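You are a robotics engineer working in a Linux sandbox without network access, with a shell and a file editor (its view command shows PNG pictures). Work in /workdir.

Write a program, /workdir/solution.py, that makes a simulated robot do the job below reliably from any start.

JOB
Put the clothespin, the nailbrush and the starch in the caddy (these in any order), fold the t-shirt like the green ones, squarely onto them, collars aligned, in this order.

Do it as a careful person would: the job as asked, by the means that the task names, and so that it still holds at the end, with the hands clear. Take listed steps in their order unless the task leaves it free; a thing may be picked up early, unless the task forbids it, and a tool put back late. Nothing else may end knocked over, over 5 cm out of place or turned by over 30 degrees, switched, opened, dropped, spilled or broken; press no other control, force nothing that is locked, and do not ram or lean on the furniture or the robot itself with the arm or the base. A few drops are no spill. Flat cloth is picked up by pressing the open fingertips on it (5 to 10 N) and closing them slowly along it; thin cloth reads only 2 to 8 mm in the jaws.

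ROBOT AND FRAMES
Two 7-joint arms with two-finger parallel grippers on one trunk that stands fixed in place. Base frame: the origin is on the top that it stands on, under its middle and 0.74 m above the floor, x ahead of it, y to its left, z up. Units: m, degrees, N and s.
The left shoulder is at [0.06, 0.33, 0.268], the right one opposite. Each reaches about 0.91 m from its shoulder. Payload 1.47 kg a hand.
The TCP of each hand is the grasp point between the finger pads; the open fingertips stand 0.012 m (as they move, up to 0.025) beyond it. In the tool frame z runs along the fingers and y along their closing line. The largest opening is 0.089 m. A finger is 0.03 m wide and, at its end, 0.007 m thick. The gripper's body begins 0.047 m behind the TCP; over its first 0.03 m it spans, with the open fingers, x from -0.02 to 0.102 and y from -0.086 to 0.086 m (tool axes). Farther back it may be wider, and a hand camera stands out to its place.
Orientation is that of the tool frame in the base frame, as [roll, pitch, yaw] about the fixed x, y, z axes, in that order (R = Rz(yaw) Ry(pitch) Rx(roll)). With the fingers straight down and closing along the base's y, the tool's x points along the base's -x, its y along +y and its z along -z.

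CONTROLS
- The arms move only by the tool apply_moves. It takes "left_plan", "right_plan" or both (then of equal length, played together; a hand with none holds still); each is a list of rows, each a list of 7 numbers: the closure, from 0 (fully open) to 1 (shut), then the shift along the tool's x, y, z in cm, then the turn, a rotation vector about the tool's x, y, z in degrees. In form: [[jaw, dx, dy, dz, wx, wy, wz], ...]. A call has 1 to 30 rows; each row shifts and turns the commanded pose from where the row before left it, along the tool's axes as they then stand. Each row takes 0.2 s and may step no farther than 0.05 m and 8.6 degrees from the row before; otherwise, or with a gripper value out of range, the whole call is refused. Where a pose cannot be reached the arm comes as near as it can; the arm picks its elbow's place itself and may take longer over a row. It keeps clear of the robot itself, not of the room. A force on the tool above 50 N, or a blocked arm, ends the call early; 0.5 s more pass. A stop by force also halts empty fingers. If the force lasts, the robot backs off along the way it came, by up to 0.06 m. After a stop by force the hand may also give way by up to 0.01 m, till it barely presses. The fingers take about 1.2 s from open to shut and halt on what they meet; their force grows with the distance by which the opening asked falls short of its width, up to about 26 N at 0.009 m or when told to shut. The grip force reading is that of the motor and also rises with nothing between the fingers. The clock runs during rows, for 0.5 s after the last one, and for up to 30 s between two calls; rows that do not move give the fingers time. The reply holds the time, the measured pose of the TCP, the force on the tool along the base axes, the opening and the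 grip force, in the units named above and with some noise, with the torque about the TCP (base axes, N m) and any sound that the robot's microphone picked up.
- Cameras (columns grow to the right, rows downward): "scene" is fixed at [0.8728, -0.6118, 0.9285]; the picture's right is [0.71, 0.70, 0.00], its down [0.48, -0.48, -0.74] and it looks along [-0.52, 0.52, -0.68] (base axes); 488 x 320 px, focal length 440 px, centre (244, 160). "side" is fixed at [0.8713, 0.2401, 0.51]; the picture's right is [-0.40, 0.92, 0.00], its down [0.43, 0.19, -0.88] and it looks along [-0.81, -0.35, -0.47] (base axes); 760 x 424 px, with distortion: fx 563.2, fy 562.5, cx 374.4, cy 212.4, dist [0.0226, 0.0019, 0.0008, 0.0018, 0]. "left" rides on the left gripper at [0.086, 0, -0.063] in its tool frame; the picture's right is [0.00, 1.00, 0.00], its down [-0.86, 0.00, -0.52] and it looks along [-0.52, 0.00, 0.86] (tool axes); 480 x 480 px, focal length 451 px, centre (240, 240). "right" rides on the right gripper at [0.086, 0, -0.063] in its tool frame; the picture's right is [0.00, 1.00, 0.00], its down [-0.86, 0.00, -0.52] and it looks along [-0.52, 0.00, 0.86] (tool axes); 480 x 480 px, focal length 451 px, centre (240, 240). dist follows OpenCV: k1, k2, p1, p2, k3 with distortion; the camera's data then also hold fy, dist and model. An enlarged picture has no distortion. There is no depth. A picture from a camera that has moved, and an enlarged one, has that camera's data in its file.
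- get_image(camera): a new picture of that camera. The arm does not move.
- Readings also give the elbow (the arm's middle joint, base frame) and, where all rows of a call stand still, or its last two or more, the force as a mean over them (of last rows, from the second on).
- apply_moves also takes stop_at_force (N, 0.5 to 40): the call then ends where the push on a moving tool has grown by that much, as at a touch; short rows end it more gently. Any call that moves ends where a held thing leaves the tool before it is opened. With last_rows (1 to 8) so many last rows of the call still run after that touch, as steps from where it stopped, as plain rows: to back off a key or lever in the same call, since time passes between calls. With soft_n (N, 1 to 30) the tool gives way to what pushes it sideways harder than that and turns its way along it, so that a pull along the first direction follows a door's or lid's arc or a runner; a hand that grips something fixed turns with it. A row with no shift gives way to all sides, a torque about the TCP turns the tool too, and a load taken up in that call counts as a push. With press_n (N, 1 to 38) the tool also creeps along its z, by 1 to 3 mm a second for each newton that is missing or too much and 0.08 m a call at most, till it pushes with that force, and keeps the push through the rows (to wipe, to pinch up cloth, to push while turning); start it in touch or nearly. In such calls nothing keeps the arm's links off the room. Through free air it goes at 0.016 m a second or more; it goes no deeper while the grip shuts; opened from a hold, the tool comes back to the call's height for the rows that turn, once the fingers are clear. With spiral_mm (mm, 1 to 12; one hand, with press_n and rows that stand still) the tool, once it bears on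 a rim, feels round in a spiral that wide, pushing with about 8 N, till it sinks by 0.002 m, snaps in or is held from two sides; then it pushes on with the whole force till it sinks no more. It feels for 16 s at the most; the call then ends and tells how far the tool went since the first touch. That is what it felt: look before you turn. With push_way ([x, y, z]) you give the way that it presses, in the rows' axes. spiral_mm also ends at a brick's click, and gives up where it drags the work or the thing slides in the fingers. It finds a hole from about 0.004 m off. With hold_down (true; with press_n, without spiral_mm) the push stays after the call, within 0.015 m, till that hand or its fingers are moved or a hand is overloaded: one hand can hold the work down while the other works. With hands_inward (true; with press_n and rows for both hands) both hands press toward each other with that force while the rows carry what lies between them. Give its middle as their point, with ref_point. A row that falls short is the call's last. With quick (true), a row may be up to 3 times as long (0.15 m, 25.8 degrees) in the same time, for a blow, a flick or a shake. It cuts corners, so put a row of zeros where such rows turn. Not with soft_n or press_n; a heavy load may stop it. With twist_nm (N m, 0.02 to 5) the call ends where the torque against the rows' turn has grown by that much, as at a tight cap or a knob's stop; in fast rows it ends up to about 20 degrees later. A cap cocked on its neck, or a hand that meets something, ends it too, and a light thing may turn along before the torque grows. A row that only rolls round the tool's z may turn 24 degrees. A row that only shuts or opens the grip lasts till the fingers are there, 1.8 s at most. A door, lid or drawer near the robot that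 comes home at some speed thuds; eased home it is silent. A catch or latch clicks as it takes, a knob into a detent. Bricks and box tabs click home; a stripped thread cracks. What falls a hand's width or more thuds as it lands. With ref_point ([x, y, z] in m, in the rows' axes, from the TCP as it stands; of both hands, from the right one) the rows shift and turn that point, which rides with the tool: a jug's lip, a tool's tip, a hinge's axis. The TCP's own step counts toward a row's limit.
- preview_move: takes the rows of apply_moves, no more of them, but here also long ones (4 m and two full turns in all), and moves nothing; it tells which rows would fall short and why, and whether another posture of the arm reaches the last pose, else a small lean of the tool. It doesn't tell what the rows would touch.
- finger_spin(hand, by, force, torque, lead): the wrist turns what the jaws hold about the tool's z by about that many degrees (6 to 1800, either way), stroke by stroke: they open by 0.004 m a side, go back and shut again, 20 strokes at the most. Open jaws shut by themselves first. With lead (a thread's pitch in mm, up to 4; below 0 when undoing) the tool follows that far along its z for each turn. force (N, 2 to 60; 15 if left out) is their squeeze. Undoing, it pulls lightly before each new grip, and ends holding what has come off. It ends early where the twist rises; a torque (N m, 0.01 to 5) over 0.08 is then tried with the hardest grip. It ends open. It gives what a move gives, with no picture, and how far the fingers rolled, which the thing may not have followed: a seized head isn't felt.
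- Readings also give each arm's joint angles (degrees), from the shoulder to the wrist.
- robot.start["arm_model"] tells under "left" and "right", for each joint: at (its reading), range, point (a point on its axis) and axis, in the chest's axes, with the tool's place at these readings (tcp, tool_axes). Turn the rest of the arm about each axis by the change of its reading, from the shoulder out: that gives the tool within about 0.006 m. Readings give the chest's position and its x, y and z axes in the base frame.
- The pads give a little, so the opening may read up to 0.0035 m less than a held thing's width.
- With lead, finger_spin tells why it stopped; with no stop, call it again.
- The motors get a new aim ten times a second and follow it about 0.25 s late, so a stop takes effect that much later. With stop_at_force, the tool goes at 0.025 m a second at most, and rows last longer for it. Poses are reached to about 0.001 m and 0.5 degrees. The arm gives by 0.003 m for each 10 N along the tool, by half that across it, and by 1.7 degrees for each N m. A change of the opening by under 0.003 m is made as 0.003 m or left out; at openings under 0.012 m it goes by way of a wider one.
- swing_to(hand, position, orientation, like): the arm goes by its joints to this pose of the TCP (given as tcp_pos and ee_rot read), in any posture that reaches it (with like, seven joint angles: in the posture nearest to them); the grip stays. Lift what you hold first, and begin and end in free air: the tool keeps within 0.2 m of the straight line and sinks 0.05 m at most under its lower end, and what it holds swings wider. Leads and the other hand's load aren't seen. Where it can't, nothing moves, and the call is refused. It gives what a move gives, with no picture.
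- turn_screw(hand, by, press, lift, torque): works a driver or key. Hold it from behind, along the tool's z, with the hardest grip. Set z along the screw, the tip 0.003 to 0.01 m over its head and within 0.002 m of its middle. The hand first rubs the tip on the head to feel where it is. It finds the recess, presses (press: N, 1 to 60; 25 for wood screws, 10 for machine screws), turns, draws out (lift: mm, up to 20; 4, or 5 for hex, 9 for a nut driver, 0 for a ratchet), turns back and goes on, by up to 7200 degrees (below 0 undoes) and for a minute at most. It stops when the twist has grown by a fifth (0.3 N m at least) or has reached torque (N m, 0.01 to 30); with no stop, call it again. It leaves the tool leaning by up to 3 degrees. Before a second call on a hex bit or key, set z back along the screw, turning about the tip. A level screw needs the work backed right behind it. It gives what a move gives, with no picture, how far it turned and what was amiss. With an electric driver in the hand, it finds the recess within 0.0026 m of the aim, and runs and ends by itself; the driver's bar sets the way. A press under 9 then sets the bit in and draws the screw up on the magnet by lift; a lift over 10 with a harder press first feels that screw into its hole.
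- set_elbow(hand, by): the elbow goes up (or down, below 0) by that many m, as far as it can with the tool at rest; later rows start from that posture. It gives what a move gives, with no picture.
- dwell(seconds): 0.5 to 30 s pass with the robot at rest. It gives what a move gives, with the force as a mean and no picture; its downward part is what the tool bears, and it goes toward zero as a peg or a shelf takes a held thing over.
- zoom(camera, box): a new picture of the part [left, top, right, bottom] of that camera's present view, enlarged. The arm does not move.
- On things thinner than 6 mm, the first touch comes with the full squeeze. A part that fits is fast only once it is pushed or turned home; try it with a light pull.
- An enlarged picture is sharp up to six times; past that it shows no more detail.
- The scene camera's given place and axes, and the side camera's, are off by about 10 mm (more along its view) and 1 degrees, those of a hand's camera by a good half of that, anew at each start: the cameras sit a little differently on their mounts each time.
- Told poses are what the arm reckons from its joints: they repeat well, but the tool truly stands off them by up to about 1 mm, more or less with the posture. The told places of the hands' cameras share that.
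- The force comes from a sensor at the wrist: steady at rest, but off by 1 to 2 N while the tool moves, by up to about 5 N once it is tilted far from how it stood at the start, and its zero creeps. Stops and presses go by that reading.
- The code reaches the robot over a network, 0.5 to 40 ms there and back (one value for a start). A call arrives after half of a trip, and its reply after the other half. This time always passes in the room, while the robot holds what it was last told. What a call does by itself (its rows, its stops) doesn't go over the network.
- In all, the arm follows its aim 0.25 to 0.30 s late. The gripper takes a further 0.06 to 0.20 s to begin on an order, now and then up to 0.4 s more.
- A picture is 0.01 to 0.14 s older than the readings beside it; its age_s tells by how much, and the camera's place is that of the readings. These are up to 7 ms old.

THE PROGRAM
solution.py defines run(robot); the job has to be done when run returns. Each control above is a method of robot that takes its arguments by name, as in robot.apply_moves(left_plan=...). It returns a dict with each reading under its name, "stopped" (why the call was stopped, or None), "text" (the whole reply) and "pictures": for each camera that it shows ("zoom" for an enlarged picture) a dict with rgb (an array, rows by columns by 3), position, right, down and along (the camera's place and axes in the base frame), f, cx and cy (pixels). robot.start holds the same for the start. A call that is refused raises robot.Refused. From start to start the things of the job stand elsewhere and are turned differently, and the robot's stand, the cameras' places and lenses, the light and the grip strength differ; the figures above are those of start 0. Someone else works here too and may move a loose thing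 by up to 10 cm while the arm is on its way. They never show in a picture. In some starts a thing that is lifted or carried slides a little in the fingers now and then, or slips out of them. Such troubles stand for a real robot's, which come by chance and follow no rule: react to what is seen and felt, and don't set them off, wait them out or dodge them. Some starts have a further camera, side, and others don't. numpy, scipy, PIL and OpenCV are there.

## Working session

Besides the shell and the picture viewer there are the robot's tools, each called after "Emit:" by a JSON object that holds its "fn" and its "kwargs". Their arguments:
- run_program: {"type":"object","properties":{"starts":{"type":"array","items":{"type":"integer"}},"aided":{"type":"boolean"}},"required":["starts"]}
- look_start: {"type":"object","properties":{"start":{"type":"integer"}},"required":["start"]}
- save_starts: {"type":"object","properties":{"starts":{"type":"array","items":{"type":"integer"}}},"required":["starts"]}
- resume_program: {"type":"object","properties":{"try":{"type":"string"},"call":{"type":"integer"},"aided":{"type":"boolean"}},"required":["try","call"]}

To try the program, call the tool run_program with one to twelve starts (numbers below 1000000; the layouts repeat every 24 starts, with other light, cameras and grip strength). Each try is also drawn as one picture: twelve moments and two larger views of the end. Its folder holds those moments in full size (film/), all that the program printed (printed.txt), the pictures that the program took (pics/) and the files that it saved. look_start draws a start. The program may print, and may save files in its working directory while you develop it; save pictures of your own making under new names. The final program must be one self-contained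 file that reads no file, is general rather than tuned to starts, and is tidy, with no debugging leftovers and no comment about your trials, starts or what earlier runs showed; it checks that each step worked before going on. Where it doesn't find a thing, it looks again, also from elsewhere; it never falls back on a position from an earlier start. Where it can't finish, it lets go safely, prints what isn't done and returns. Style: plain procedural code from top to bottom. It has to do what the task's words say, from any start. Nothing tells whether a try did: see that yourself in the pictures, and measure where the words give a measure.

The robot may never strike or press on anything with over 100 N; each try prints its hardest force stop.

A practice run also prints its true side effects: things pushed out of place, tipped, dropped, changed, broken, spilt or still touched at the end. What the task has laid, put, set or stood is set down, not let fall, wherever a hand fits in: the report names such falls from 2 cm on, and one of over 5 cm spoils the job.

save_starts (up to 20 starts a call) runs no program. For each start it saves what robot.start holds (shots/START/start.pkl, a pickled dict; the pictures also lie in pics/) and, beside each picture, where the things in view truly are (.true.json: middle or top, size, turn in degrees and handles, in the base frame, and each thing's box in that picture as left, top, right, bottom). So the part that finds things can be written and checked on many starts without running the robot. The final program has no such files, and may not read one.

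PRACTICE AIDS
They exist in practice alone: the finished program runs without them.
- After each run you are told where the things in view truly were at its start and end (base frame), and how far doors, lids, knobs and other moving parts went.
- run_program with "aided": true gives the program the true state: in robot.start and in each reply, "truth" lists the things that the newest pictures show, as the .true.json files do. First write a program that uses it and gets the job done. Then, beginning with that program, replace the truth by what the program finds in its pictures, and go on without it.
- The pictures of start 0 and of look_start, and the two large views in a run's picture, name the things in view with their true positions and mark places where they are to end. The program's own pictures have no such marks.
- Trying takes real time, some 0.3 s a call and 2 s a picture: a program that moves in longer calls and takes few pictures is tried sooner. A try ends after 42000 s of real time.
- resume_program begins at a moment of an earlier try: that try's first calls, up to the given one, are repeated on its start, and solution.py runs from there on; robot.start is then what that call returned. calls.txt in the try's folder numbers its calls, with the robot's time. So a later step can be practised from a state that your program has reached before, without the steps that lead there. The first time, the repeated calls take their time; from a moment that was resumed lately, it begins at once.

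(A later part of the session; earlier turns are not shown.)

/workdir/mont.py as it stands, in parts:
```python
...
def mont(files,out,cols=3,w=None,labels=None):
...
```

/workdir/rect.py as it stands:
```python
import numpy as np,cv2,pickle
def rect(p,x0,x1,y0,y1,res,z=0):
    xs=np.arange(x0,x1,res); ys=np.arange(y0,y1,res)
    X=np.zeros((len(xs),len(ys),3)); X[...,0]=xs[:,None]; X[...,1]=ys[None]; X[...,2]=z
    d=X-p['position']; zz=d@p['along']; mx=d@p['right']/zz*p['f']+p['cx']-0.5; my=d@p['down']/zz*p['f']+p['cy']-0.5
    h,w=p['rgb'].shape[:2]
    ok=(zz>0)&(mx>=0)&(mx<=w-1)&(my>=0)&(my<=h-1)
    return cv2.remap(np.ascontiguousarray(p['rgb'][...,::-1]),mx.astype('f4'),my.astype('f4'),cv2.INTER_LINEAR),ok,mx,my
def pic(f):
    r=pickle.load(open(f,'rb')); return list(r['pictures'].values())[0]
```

View /workdir/view/b6_flat.png

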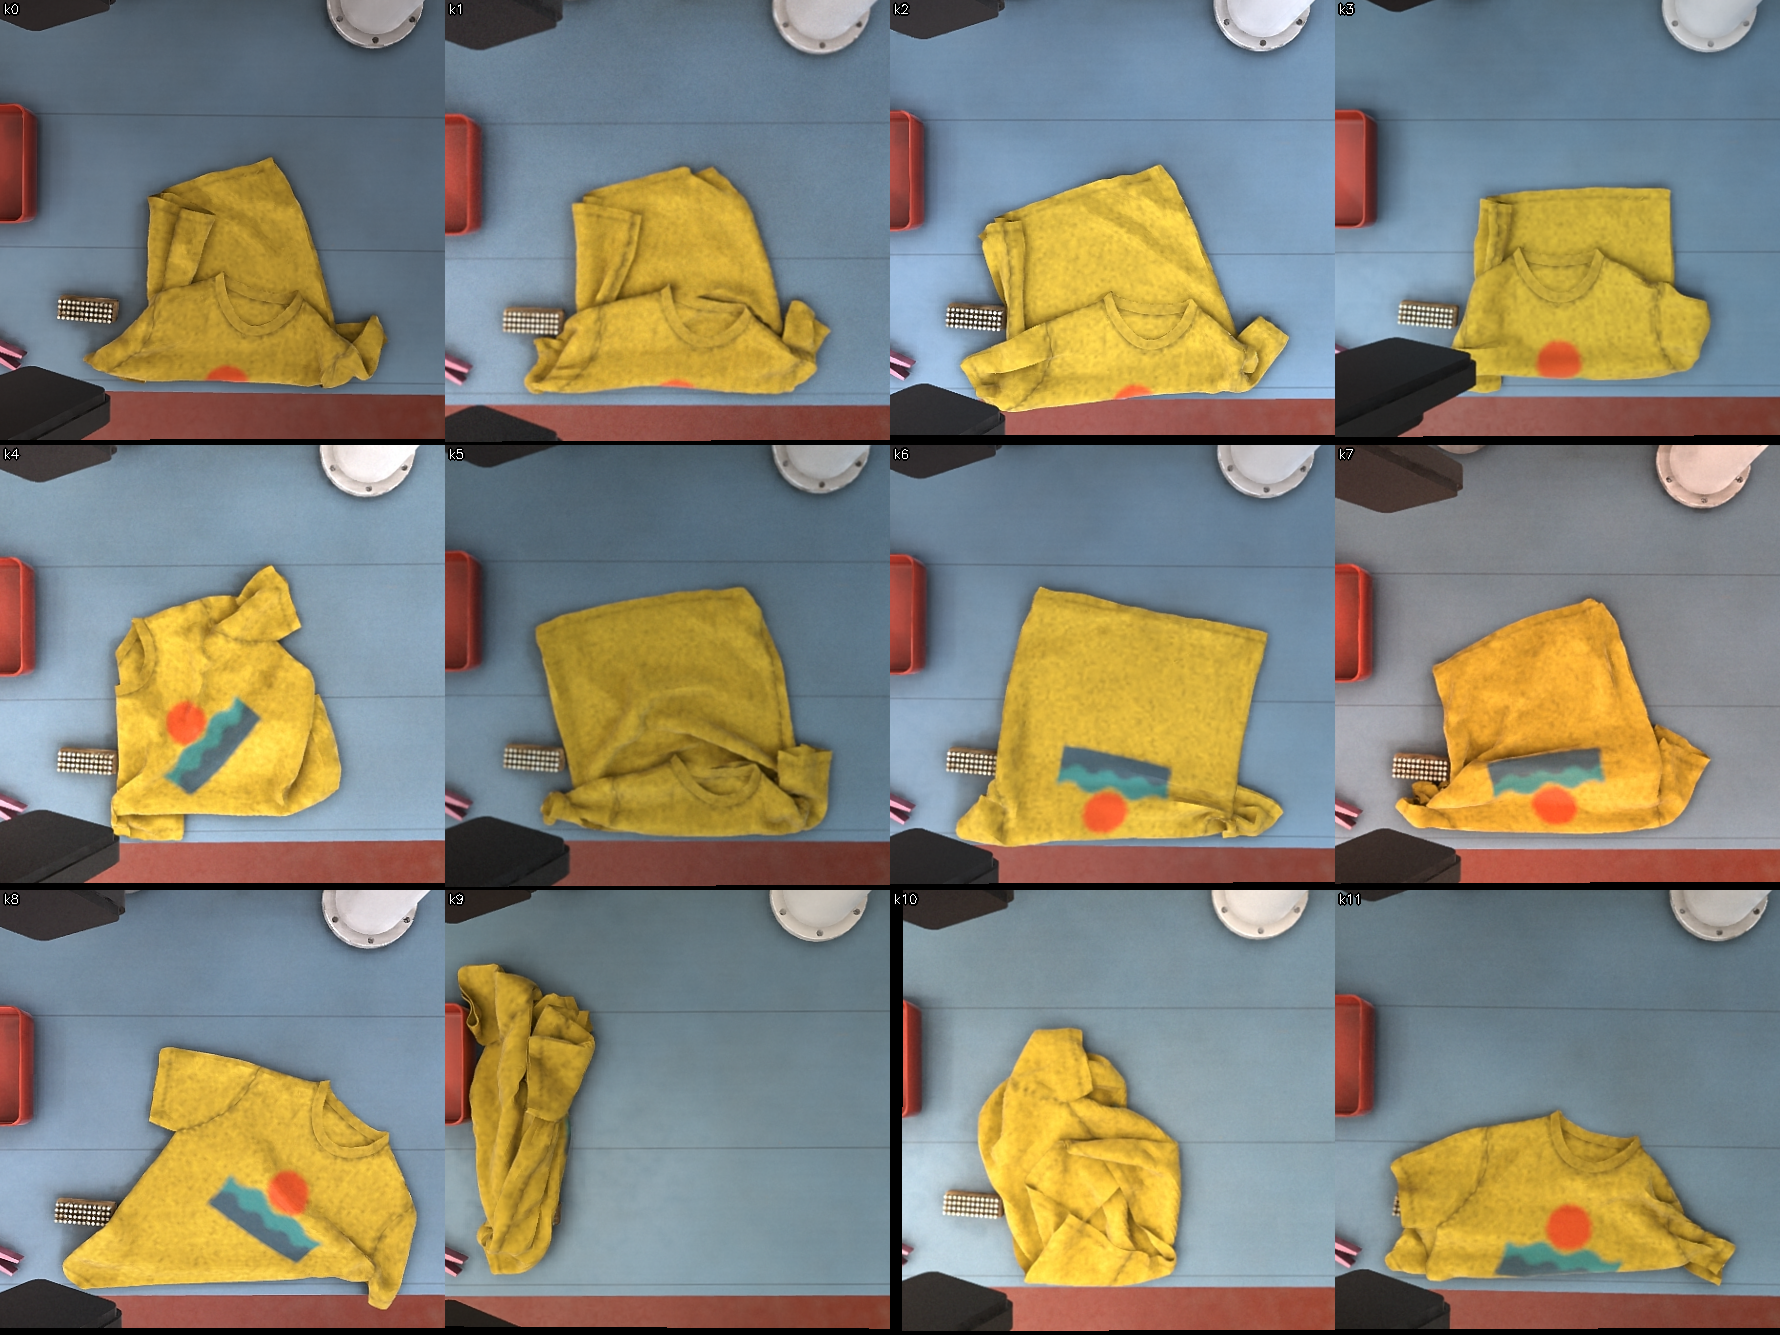

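```bash
cd /workdir; cat > /tmp/a.py <<'E'
import glob,sys; sys.path.insert(0,'/workdir')
from rect import *; from mont import mont
ims=[];lab=[]
for k in range(12):
    d=f'runs/006_start{20+24*k}'
    for f in sorted(glob.glob(d+'/*_held_s*.pkl'))[1:]:
        ims.append(pic(f)['rgb'][...,::-1].copy());lab.append(f'k{k} '+f[-14:])
ims=[cv2.resize(i,(int(i.shape[1]*300/max(i.shape[:2])),int(i.shape[0]*300/max(i.shape[:2])))) for i in ims]
mont(ims,'view/b6_held.png',6,None,lab)
ims=[];lab=[]
for k in range(6,12):
    d=f'runs/006_start{20+24*k}'
    for f in sorted(glob.glob(d+'/*_hang*_[rl]*.pkl')+glob.glob(d+'/*_tail*_[rl]*.pkl')):
        ims.append(pic(f)['rgb'][...,::-1].copy());lab.append(f'k{k} '+f.split('/')[-1])
mont(ims,'view/b6_hang.png',6,300,lab)
E
python3 /tmp/a.py; cat runs/006_start164/log.txt | cut -c1-330
```

```text
shot start scene [[0.397, 0.126, 0.001], [0.413, 0.145, 0.001], [0.384, 0.21, 0.001], [0.471, 0.124, 0.007]] [0.337, 0.17, 0.01] 0.23 0.068
go(13) t 3.3 real 10 ('l', [0.441, 0.065, 0.16, 66.3, -0.223, -0.011, 0.62], [0.0, -0.1, 0.2], 0.0335, 0.1, 'el', 0.12) ('r', [0.36, -0.254, 0.346, 89.766, -0.13, 45.101, 0.0], [0.0, 0.2, 0.1], 0.0887, 0.0, 'el', -0.0601)  
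go(3) t 4.5 real 16 ('l', [0.441, 0.065, 0.036, 66.3, -0.04, -0.092, 0.62], [-0.1, 0.0, 0.1], 0.0335, 0.0, 'el', 0.1831)  
press t 7.5 real 204 ('l', [0.442, 0.064, 0.028, 66.1, 0.132, 0.051, 1.0], [-1.0, 0.7, 6.2], 0.0047, 22.7, 'el', 0.188)  
shot pinch left [[0.398, 0.122, 0.001], [0.413, 0.145, 0.001], [0.384, 0.21, 0.001], [0.483, 0.119, 0.005]] [0.337, 0.169, 0.01] 0.23 0.067
hang(17) t 11.5 real 204 ('l', [0.398, 0.131, 0.657, 66.458, 29.957, -19.801, 1.0], [0.2, 0.2, 0.2], 0.0043, 23.0, 'el', 0.0041)  
shot hang scene [[0.469, 0.133, 0.397], [0.394, 0.14, 0.243], [0.37, 0.063, 0.236], [0.442, 0.181, 0.616]] [0.44, 0.12, 0.414] 0.11 0.649
shot hang right [[0.469, 0.133, 0.397], [0.393, 0.138, 0.243], [0.372, 0.061, 0.236], [0.442, 0.181, 0.616]] [0.441, 0.119, 0.414] 0.11 0.649
tail(14) t 15.2 real 154 ('l', [0.399, 0.329, 0.26, 66.5, 0.092, -0.04, 1.0], [-0.1, -0.2, -0.3], 0.0043, 22.8, 'el', -0.0238) ('r', [0.401, 0.074, 0.251, 90.064, -0.384, -10.301, 0.62], [0.0, 0.2, 0.1], 0.0341, 0.1, 'el', 0.1801)  
shot tail scene [[0.42, 0.294, 0.002], [0.388, 0.186, 0.001], [0.361, 0.105, 0.001], [0.436, 0.382, 0.22]] [0.425, 0.257, 0.028] 0.2 0.251
shot tail right [[0.42, 0.294, 0.002], [0.388, 0.186, 0.001], [0.361, 0.105, 0.001], [0.436, 0.382, 0.22]] [0.425, 0.257, 0.028] 0.2 0.251
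go(15) t 18.9 real 187 ('r', [0.364, 0.117, 0.034, 179.9, 0.101, 0.3, 0.62], [-0.2, 0.0, 1.1], 0.0341, 0.0, 'el', 0.2487)  
press t 21.5 real 224 ('r', [0.364, 0.118, 0.032, 179.802, 0.502, 0.498, 1.0], [0.1, 0.8, 5.7], 0.0068, 16.4, 'el', 0.2489)  
shot pinch right [[0.417, 0.292, 0.002], [0.388, 0.186, 0.001], [0.36, 0.114, 0.0], [0.441, 0.376, 0.221]] [0.421, 0.254, 0.028] 0.19 0.251
lift(11) t 24.5 real 162 ('l', [0.42, 0.3, 0.48, 66.3, 0.051, -0.132, 1.0], [-0.1, -1.7, -0.4], 0.0043, 22.9, 'el', 0.0351) ('r', [0.421, -0.039, 0.477, 179.801, -0.201, -0.299, 1.0], [0.0, 1.7, -0.4], 0.0065, 15.6, 'el', 0.139)  
span 0.341 force 1.7
shot held scene [[0.432, 0.317, 0.208], [0.395, 0.029, 0.162], [0.416, -0.041, 0.439], [0.463, 0.344, 0.434]] [0.437, 0.103, 0.366] 0.18 0.469
shot held left [[0.419, 0.32, 0.207], [0.384, 0.03, 0.162], [0.417, -0.041, 0.438], [0.463, 0.344, 0.434]] [0.441, 0.103, 0.366] 0.19 0.469
shot held right [[0.416, 0.32, 0.207], [0.382, 0.031, 0.162], [0.417, -0.041, 0.438], [0.463, 0.345, 0.434]] [0.444, 0.104, 0.367] 0.2 0.469
lay(22) t 29.7 real 306 ('l', [0.55, 0.294, 0.036, 66.3, -0.132, -0.051, 1.0], [-0.6, -0.4, 1.1], 0.0043, 23.3, 'el', 0.2161) ('r', [0.551, -0.033, 0.036, 180.003, -0.6, -0.6, 1.0], [-0.9, 0.4, 2.1], 0.0065, 16.0, 'el', 0.2839)  
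release(3) t 31.5 real 82 ('l', [0.55, 0.295, 0.119, 66.3, 0.183, -0.08, 0.5], [-0.3, -0.2, -0.6], 0.0443, 0.0, 'el', 0.1711) ('r', [0.55, -0.033, 0.118, 180.0, -0.2, -0.2, 0.5], [-0.3, -0.2, -0.4], 0.0443, 0.1, 'el', 0.2521)  
look(10) t 34.1 real 9 ('l', [0.331, 0.088, 0.482, 270.145, 0.102, 30.9, 0.0], [0.4, -0.2, -0.8], 0.0887, 0.1, 'el', 0.1121) ('r', [0.419, -0.249, 0.301, 179.9, 0.2, -0.1, 0.0], [0.1, -0.1, 0.1], 0.0887, 0.1, 'el', -0.008)  
shot flat left [[0.305, 0.336, 0.002], [0.249, 0.036, 0.004], [0.546, -0.04, 0.007], [0.527, 0.348, 0.001]] [0.489, 0.094, 0.002] 0.69 0.03
```

View /workdir/view/b6_held.png

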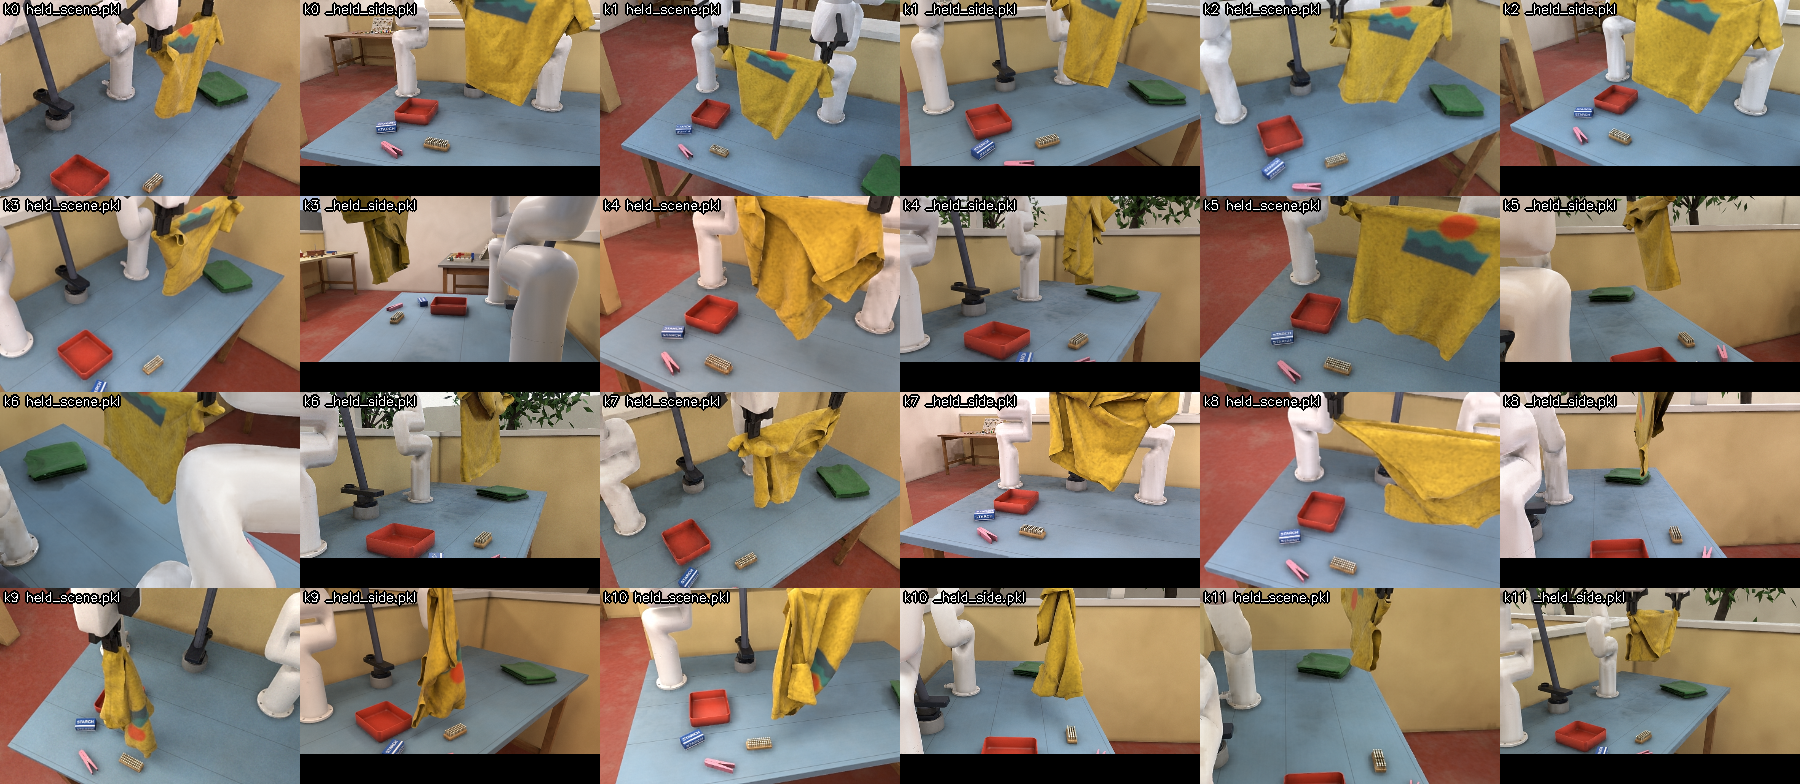

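View /workdir/view/b6_hang.png

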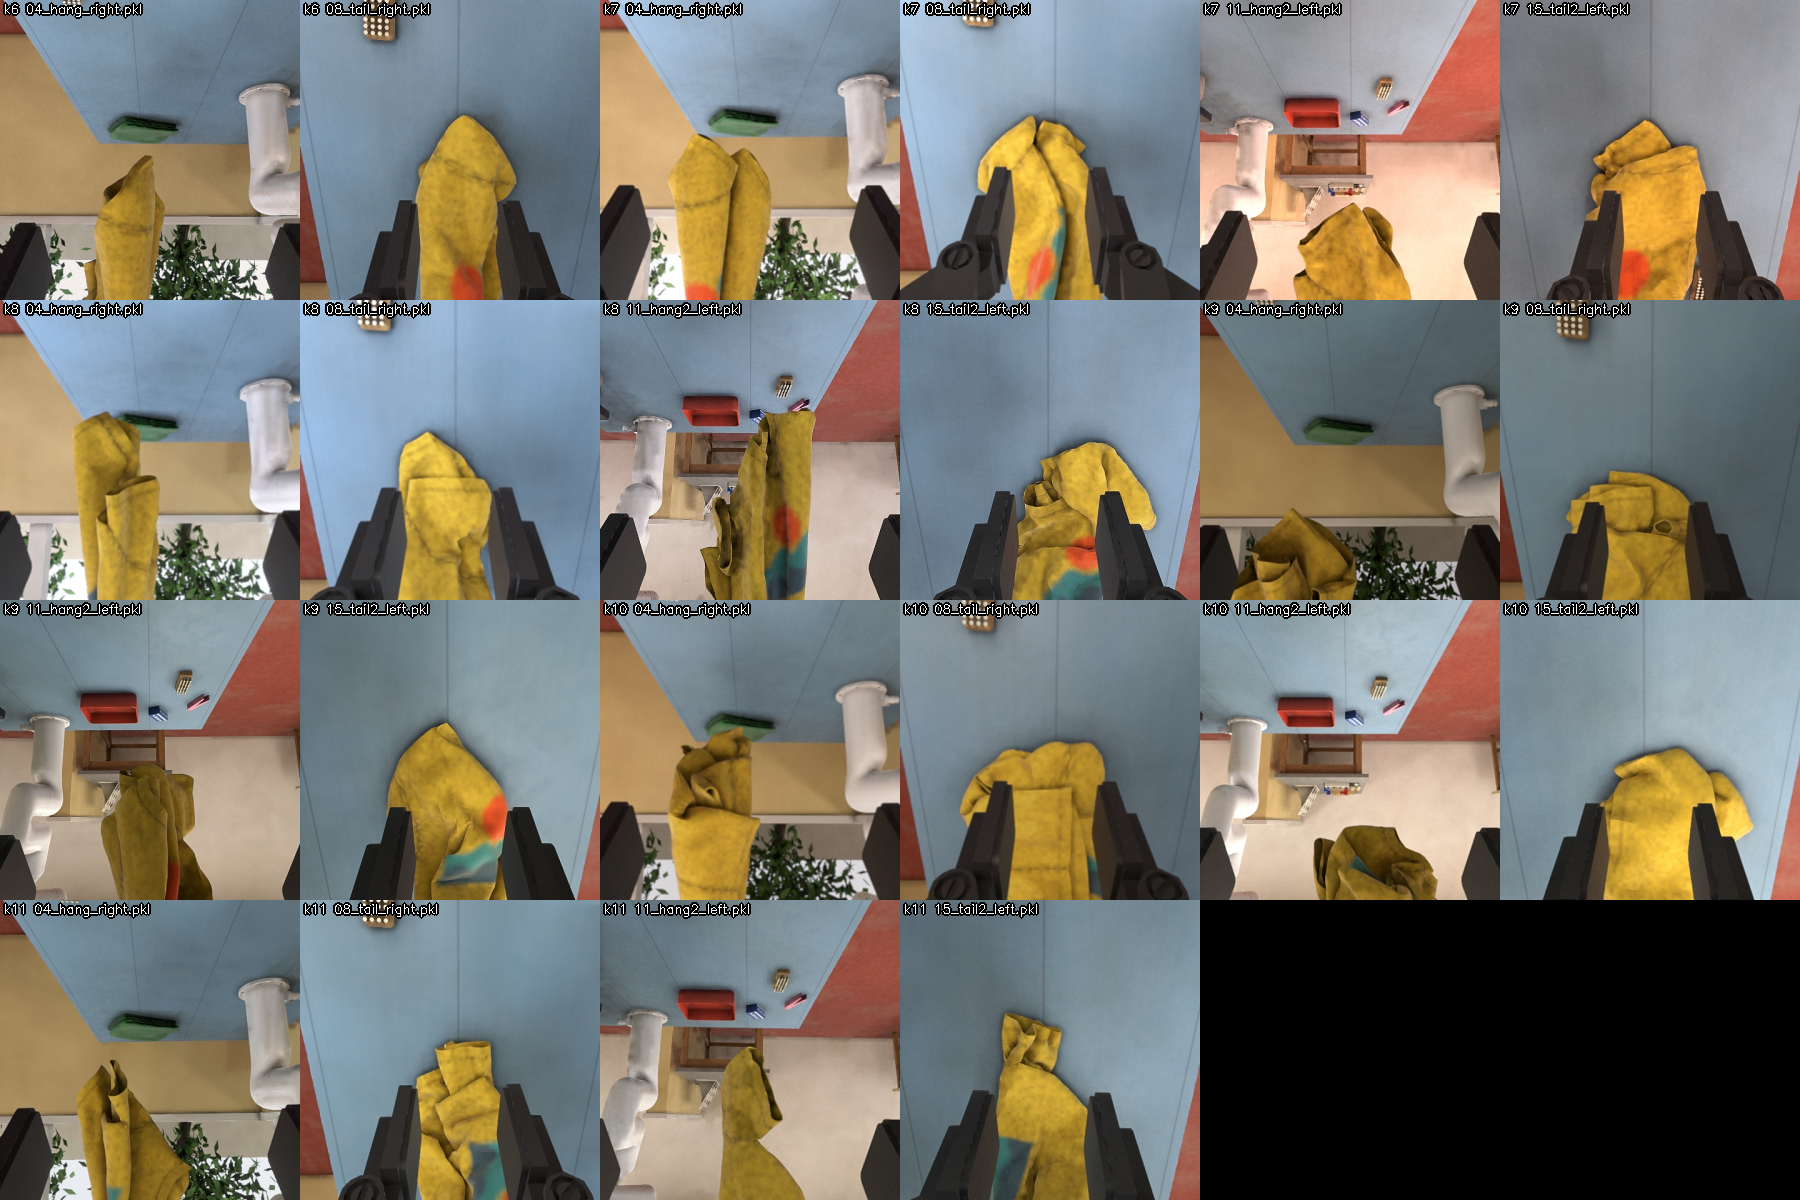

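```bash
cd /workdir; cat tab.py | head -40; python3 - <<'E'
import pickle,glob,json
r=pickle.load(open('runs/005_start20/L0.pkl','rb'))
print(r.keys())
for t in r['truth']: print(t)
r=pickle.load(open(glob.glob('runs/006_start164/15_flat_left.pkl')[0],'rb'))
for t in r['truth']: print(t)
E
ls shots/0 shots/0/pics
```

```text
import json,glob,pickle,numpy as np
allT={}
for s in range(24):
    T={}
    fs=glob.glob(f'shots/{s}/pics/*.true.json')
    if not fs: continue
    for f in fs:
        for t in json.load(open(f))['things']: T[t['name']]=t
    allT[s]=T
names=sorted({n for T in allT.values() for n in T}); print(names)
for n in names:
    print(n)
    for s,T in allT.items():
        if n in T:
            t={k:v for k,v in T[n].items() if k not in('name','box','foot_top_z','corners','tilt')}
            print(' ',s,' '.join(f'{k}={v}' for k,v in t.items()).replace(', ',','))
for s in allT:
    d=pickle.load(open(f'shots/{s}/start.pkl','rb'))
    print(s,d['left_tcp_pos'],d['left_ee_rot'],d['right_tcp_pos'],d['right_ee_rot'],d['chest position'],d['chest axes'][0],d['arm_model']['left']['point'][0],d['arm_model']['right']['point'][0],{c:(p['rgb'].shape[:2],p['f']) for c,p in d['pictures'].items() if c!='right'})
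dict_keys(['stopped', 'text', 'taken', 'truth', 'pictures', 'state'])
{'name': 'clothespin', 'centre': [0.528, -0.174, 0.008], 'size': [0.085, 0.022, 0.016], 'yaw': 64.0, 'tilt': 0, 'foot_top_z': [0.0, 0.016]}
{'name': 'line caddy', 'top': [0.285, -0.185, 0.004], 'size': [0.129, 0.144], 'yaw': 90.0}
{'name': 'nailbrush', 'centre': [0.475, -0.047, 0.012], 'size': [0.078, 0.03, 0.024], 'yaw': 86.0, 'tilt': 0, 'foot_top_z': [0.0, 0.024]}
{'name': 'starch', 'centre': [0.421, -0.247, 0.013], 'size': [0.066, 0.036, 0.026], 'yaw': 115.0, 'tilt': 0, 'foot_top_z': [0.0, 0.026]}
{'name': 'yellow t-shirt', 'centre': [0.396, 0.157, 0.024], 'corners': [[0.318, 0.245, 0.002], [0.362, 0.04, 0.027], [0.465, 0.048, 0.012], [0.44, 0.254, 0.011]], 'top_z': 0.068, 'own_corners': [[0.397, 0.126, 0.001], [0.413, 0.145, 0.001], [0.384, 0.21, 0.001], [0.471, 0.124, 0.007]], 'lies_open': 0.23, 'neck': [0.337, 0.17, 0.01]}
{'name': 'clothespin', 'centre': [0.528, -0.174, 0.008], 'size': [0.085, 0.022, 0.016], 'yaw': 64.0, 'tilt': 0, 'foot_top_z': [0.0, 0.016]}
{'name': 'line caddy', 'top': [0.285, -0.185, 0.004], 'size': [0.129, 0.144], 'yaw': 90.0}
{'name': 'nailbrush', 'centre': [0.475, -0.047, 0.012], 'size': [0.078, 0.03, 0.024], 'yaw': 86.0, 'tilt': 0, 'foot_top_z': [0.0, 0.024]}
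{'name': 'starch', 'centre': [0.421, -0.247, 0.013], 'size': [0.066, 0.036, 0.026], 'yaw': 115.0, 'tilt': 0, 'foot_top_z': [0.0, 0.026]}
{'name': 'yellow t-shirt', 'centre': [0.468, 0.136, 0.007], 'corners': [[0.245, 0.035, 0.014], [0.577, -0.069, 0.003], [0.557, 0.342, 0.002], [0.305, 0.336, 0.002]], 'top_z': 0.03, 'own_corners': [[0.305, 0.336, 0.002], [0.249, 0.036, 0.004], [0.546, -0.04, 0.007], [0.527, 0.348, 0.001]], 'lies_open': 0.69, 'neck': [0.489, 0.094, 0.002]}
{'name': 'caddy', 'centre': [0.285, -0.185, 0.021], 'size': [0.135, 0.15, 0.042], 'yaw': 90.0, 'tilt': 0, 'foot_top_z': [0.0, 0.042]}
shots/0:
pics
start.pkl

shots/0/pics:
000_left.json
000_left.png
000_left.true.json
000_right.json
000_right.png
000_right.true.json
000_scene.json
000_scene.png
000_scene.true.json
000_side.json
000_side.png
000_side.true.json
```

```bash
cd /workdir; cat > layouts.py <<'E'
import json,glob,pickle,numpy as np,cv2
from rect import *; from mont import mont
L={}
for s in range(24):
    T={}
    for f in glob.glob(f'shots/{s}/pics/*.true.json'):
        for t in json.load(open(f))['things']: T[t['name']]=t
    for f in glob.glob(f'runs/00[45]_start{s}/[LR]*.pkl'):
        for t in pickle.load(open(f,'rb')).get('truth') or []: T.setdefault(t['name'],t)
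    L[s]=T
pickle.dump(L,open('layouts.pkl','wb'))
if __name__=='__main__':
    print(sorted({n for T in L.values() for n in T}))
    for s,T in L.items():
        print(s,' | '.join(f"{n[:14]} {t.get('centre',t.get('top'))[:2]} {t.get('yaw','')}" for n,t in sorted(T.items()) if n not in('line caddy',)))
E
python3 layouts.py | cut -c1-420
```

```text
['caddy', 'clothespin', 'folded green t-shirt', 'line caddy', 'nailbrush', 'starch', 'yellow t-shirt']
0 caddy [0.185, -0.185] 90.0 | clothespin [0.404, 0.022] 105.0 | folded green t [0.167, 0.512] 95.0 | nailbrush [0.392, -0.254] -92.0 | starch [0.319, -0.129] -165.0 | yellow t-shirt [0.254, 0.124] 
1 caddy [0.185, -0.185] 90.0 | clothespin [0.399, -0.199] -176.0 | folded green t [0.32, 0.457] 82.0 | nailbrush [0.442, -0.08] 102.0 | starch [0.312, -0.312] -137.0 | yellow t-shirt [0.202, 0.162] 
2 caddy [0.235, -0.135] 90.0 | clothespin [0.465, -0.269] 5.0 | nailbrush [0.478, -0.022] 92.0 | starch [0.392, -0.141] 116.0 | yellow t-shirt [0.313, 0.217] 
3 caddy [0.185, -0.485] 90.0 | clothespin [0.44, -0.429] 93.0 | folded green t [0.295, 0.28] 110.0 | nailbrush [0.33, -0.431] -137.0 | starch [0.333, -0.558] -63.0 | yellow t-shirt [0.23, -0.16] 
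4 caddy [0.235, -0.135] 90.0 | clothespin [0.4, -0.13] -121.0 | nailbrush [0.44, -0.25] -106.0 | starch [0.39, -0.031] -115.0 | yellow t-shirt [0.259, 0.208] 
5 caddy [0.235, -0.135] 90.0 | clothespin [0.44, -0.058] -59.0 | folded green t [0.202, 0.559] 111.0 | nailbrush [0.336, -0.015] -26.0 | starch [0.377, -0.245] -27.0 | yellow t-shirt [0.275, 0.15] 
6 caddy [0.235, -0.135] 90.0 | clothespin [0.387, -0.182] 94.0 | folded green t [0.234, 0.63] 90.0 | nailbrush [0.391, -0.005] -176.0 | starch [0.449, -0.141] 99.0 | yellow t-shirt [0.341, 0.253] 
7 caddy [0.235, -0.135] 90.0 | clothespin [0.487, -0.154] 93.0 | folded green t [0.354, 0.503] 85.0 | nailbrush [0.415, -0.208] -69.0 | starch [0.428, -0.038] -42.0 | yellow t-shirt [0.306, 0.255] 
8 caddy [0.235, -0.135] 90.0 | clothespin [0.405, 0.009] -89.0 | nailbrush [0.285, 0.038] 10.0 | starch [0.365, -0.175] -92.0 | yellow t-shirt [0.264, 0.195] 
9 caddy [0.235, -0.335] 90.0 | clothespin [0.41, -0.327] -116.0 | folded green t [0.296, 0.349] 60.0 | nailbrush [0.375, -0.222] -82.0 | starch [0.324, -0.458] 91.0 | yellow t-shirt [0.299, -0.031] 
10 caddy [0.235, -0.135] 90.0 | clothespin [0.463, -0.081] -114.0 | nailbrush [0.389, 0.045] 85.0 | starch [0.383, -0.246] -49.0 | yellow t-shirt [0.303, 0.274] 
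11 caddy [0.337, -0.231] 13.0 | clothespin [0.498, -0.208] 140.0 | folded green t [0.323, 0.623] 58.0 | nailbrush [0.335, -0.007] -102.0 | starch [0.472, -0.049] -101.0 | yellow t-shirt [0.292, 0.266] 
12 caddy [0.235, -0.235] 90.0 | clothespin [0.377, -0.276] -8.0 | folded green t [0.228, 0.548] 92.0 | nailbrush [0.384, -0.117] 10.0 | starch [0.486, -0.223] 167.0 | yellow t-shirt [0.241, 0.055] 
13 caddy [0.235, -0.135] 90.0 | clothespin [0.432, -0.167] 69.0 | nailbrush [0.368, -0.114] 81.0 | starch [0.485, 0.067] 160.0 | yellow t-shirt [0.247, 0.237] 
14 caddy [0.235, -0.135] 90.0 | clothespin [0.392, -0.18] -85.0 | nailbrush [0.436, -0.021] -72.0 | starch [0.379, -0.288] 110.0 | yellow t-shirt [0.261, 0.244] 
15 caddy [0.348, -0.127] -47.0 | clothespin [0.441, -0.28] -170.0 | nailbrush [0.528, -0.105] 100.0 | starch [0.54, -0.283] -93.0 | yellow t-shirt [0.301, 0.176] 
16 caddy [0.185, -0.185] 90.0 | clothespin [0.255, -0.332] -47.0 | folded green t [0.298, 0.602] 117.0 | nailbrush [0.321, -0.07] -39.0 | starch [0.351, -0.18] 78.0 | yellow t-shirt [0.19, 0.16] 
17 caddy [0.294, -0.116] -150.0 | clothespin [0.479, -0.255] 22.0 | nailbrush [0.424, -0.15] 96.0 | starch [0.485, -0.034] -36.0 | yellow t-shirt [0.306, 0.257] 
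18 caddy [0.268, -0.185] -162.0 | clothespin [0.357, -0.03] -8.0 | folded green t [0.293, 0.5] 69.0 | nailbrush [0.429, -0.244] 13.0 | starch [0.467, 0.08] -60.0 | yellow t-shirt [0.332, 0.271] 
19 caddy [0.332, -0.141] 135.0 | clothespin [0.428, 0.079] 162.0 | nailbrush [0.485, -0.053] 167.0 | starch [0.559, -0.137] 135.0 | yellow t-shirt [0.098, 0.135] 
20 clothespin [0.528, -0.174] 64.0 | nailbrush [0.475, -0.047] 86.0 | starch [0.421, -0.247] 115.0 | yellow t-shirt [0.396, 0.157] 
21 clothespin [0.387, -0.293] -160.0 | nailbrush [0.526, -0.088] -139.0 | starch [0.497, -0.277] 78.0 | yellow t-shirt [0.347, 0.133] 
22 clothespin [0.464, -0.041] 76.0 | nailbrush [0.393, -0.077] 104.0 | starch [0.357, -0.236] 89.0 | yellow t-shirt [0.263, 0.177] 
23 clothespin [0.462, -0.244] 84.0 | nailbrush [0.348, -0.101] 86.0 | starch [0.4, -0.344] -110.0 | yellow t-shirt [0.295, 0.146] 
```

```bash
cd /workdir; cat > /tmp/a.py <<'E'
import glob,sys; sys.path.insert(0,'/workdir')
from rect import *; from mont import mont
ims=[];lab=[]
for s in range(24):
    fs=sorted(glob.glob(f'runs/005_start{s}/[LR]*.pkl'))+sorted(glob.glob(f'runs/004_start{s}/[LR]*.pkl'))
    ps=[pic(f) for f in fs]
    if s<20:
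        d=pickle.load(open(f'shots/{s}/start.pkl','rb'))['pictures']; ps+=[d['scene']]+([d['side']] if 'side' in d else [])
    acc=None
    for p in ps:
        im,ok,mx,my=rect(p,-0.3,0.65,-0.62,0.85,0.0035)
        if len(p['rgb'])==480: ok&=~((my>315)&((mx<95)|(mx>385)))
        if acc is None: acc=np.zeros_like(im); have=np.zeros(ok.shape,bool)
        acc[ok&~have]=im[ok&~have]; have|=ok
    for x in np.arange(-0.2,0.61,0.1):
        for y in np.arange(-0.6,0.81,0.1): cv2.circle(acc,(int((y+0.62)/0.0035),int((x+0.3)/0.0035)),2 if abs(x)<.01 or abs(y)<.01 else 1,(255,255,255),-1)
    ims.append(acc);lab.append(f's{s}')
mont(ims,'view/layouts.png',4,None,lab)
E
python3 /tmp/a.py
```

```text
(no output)
```

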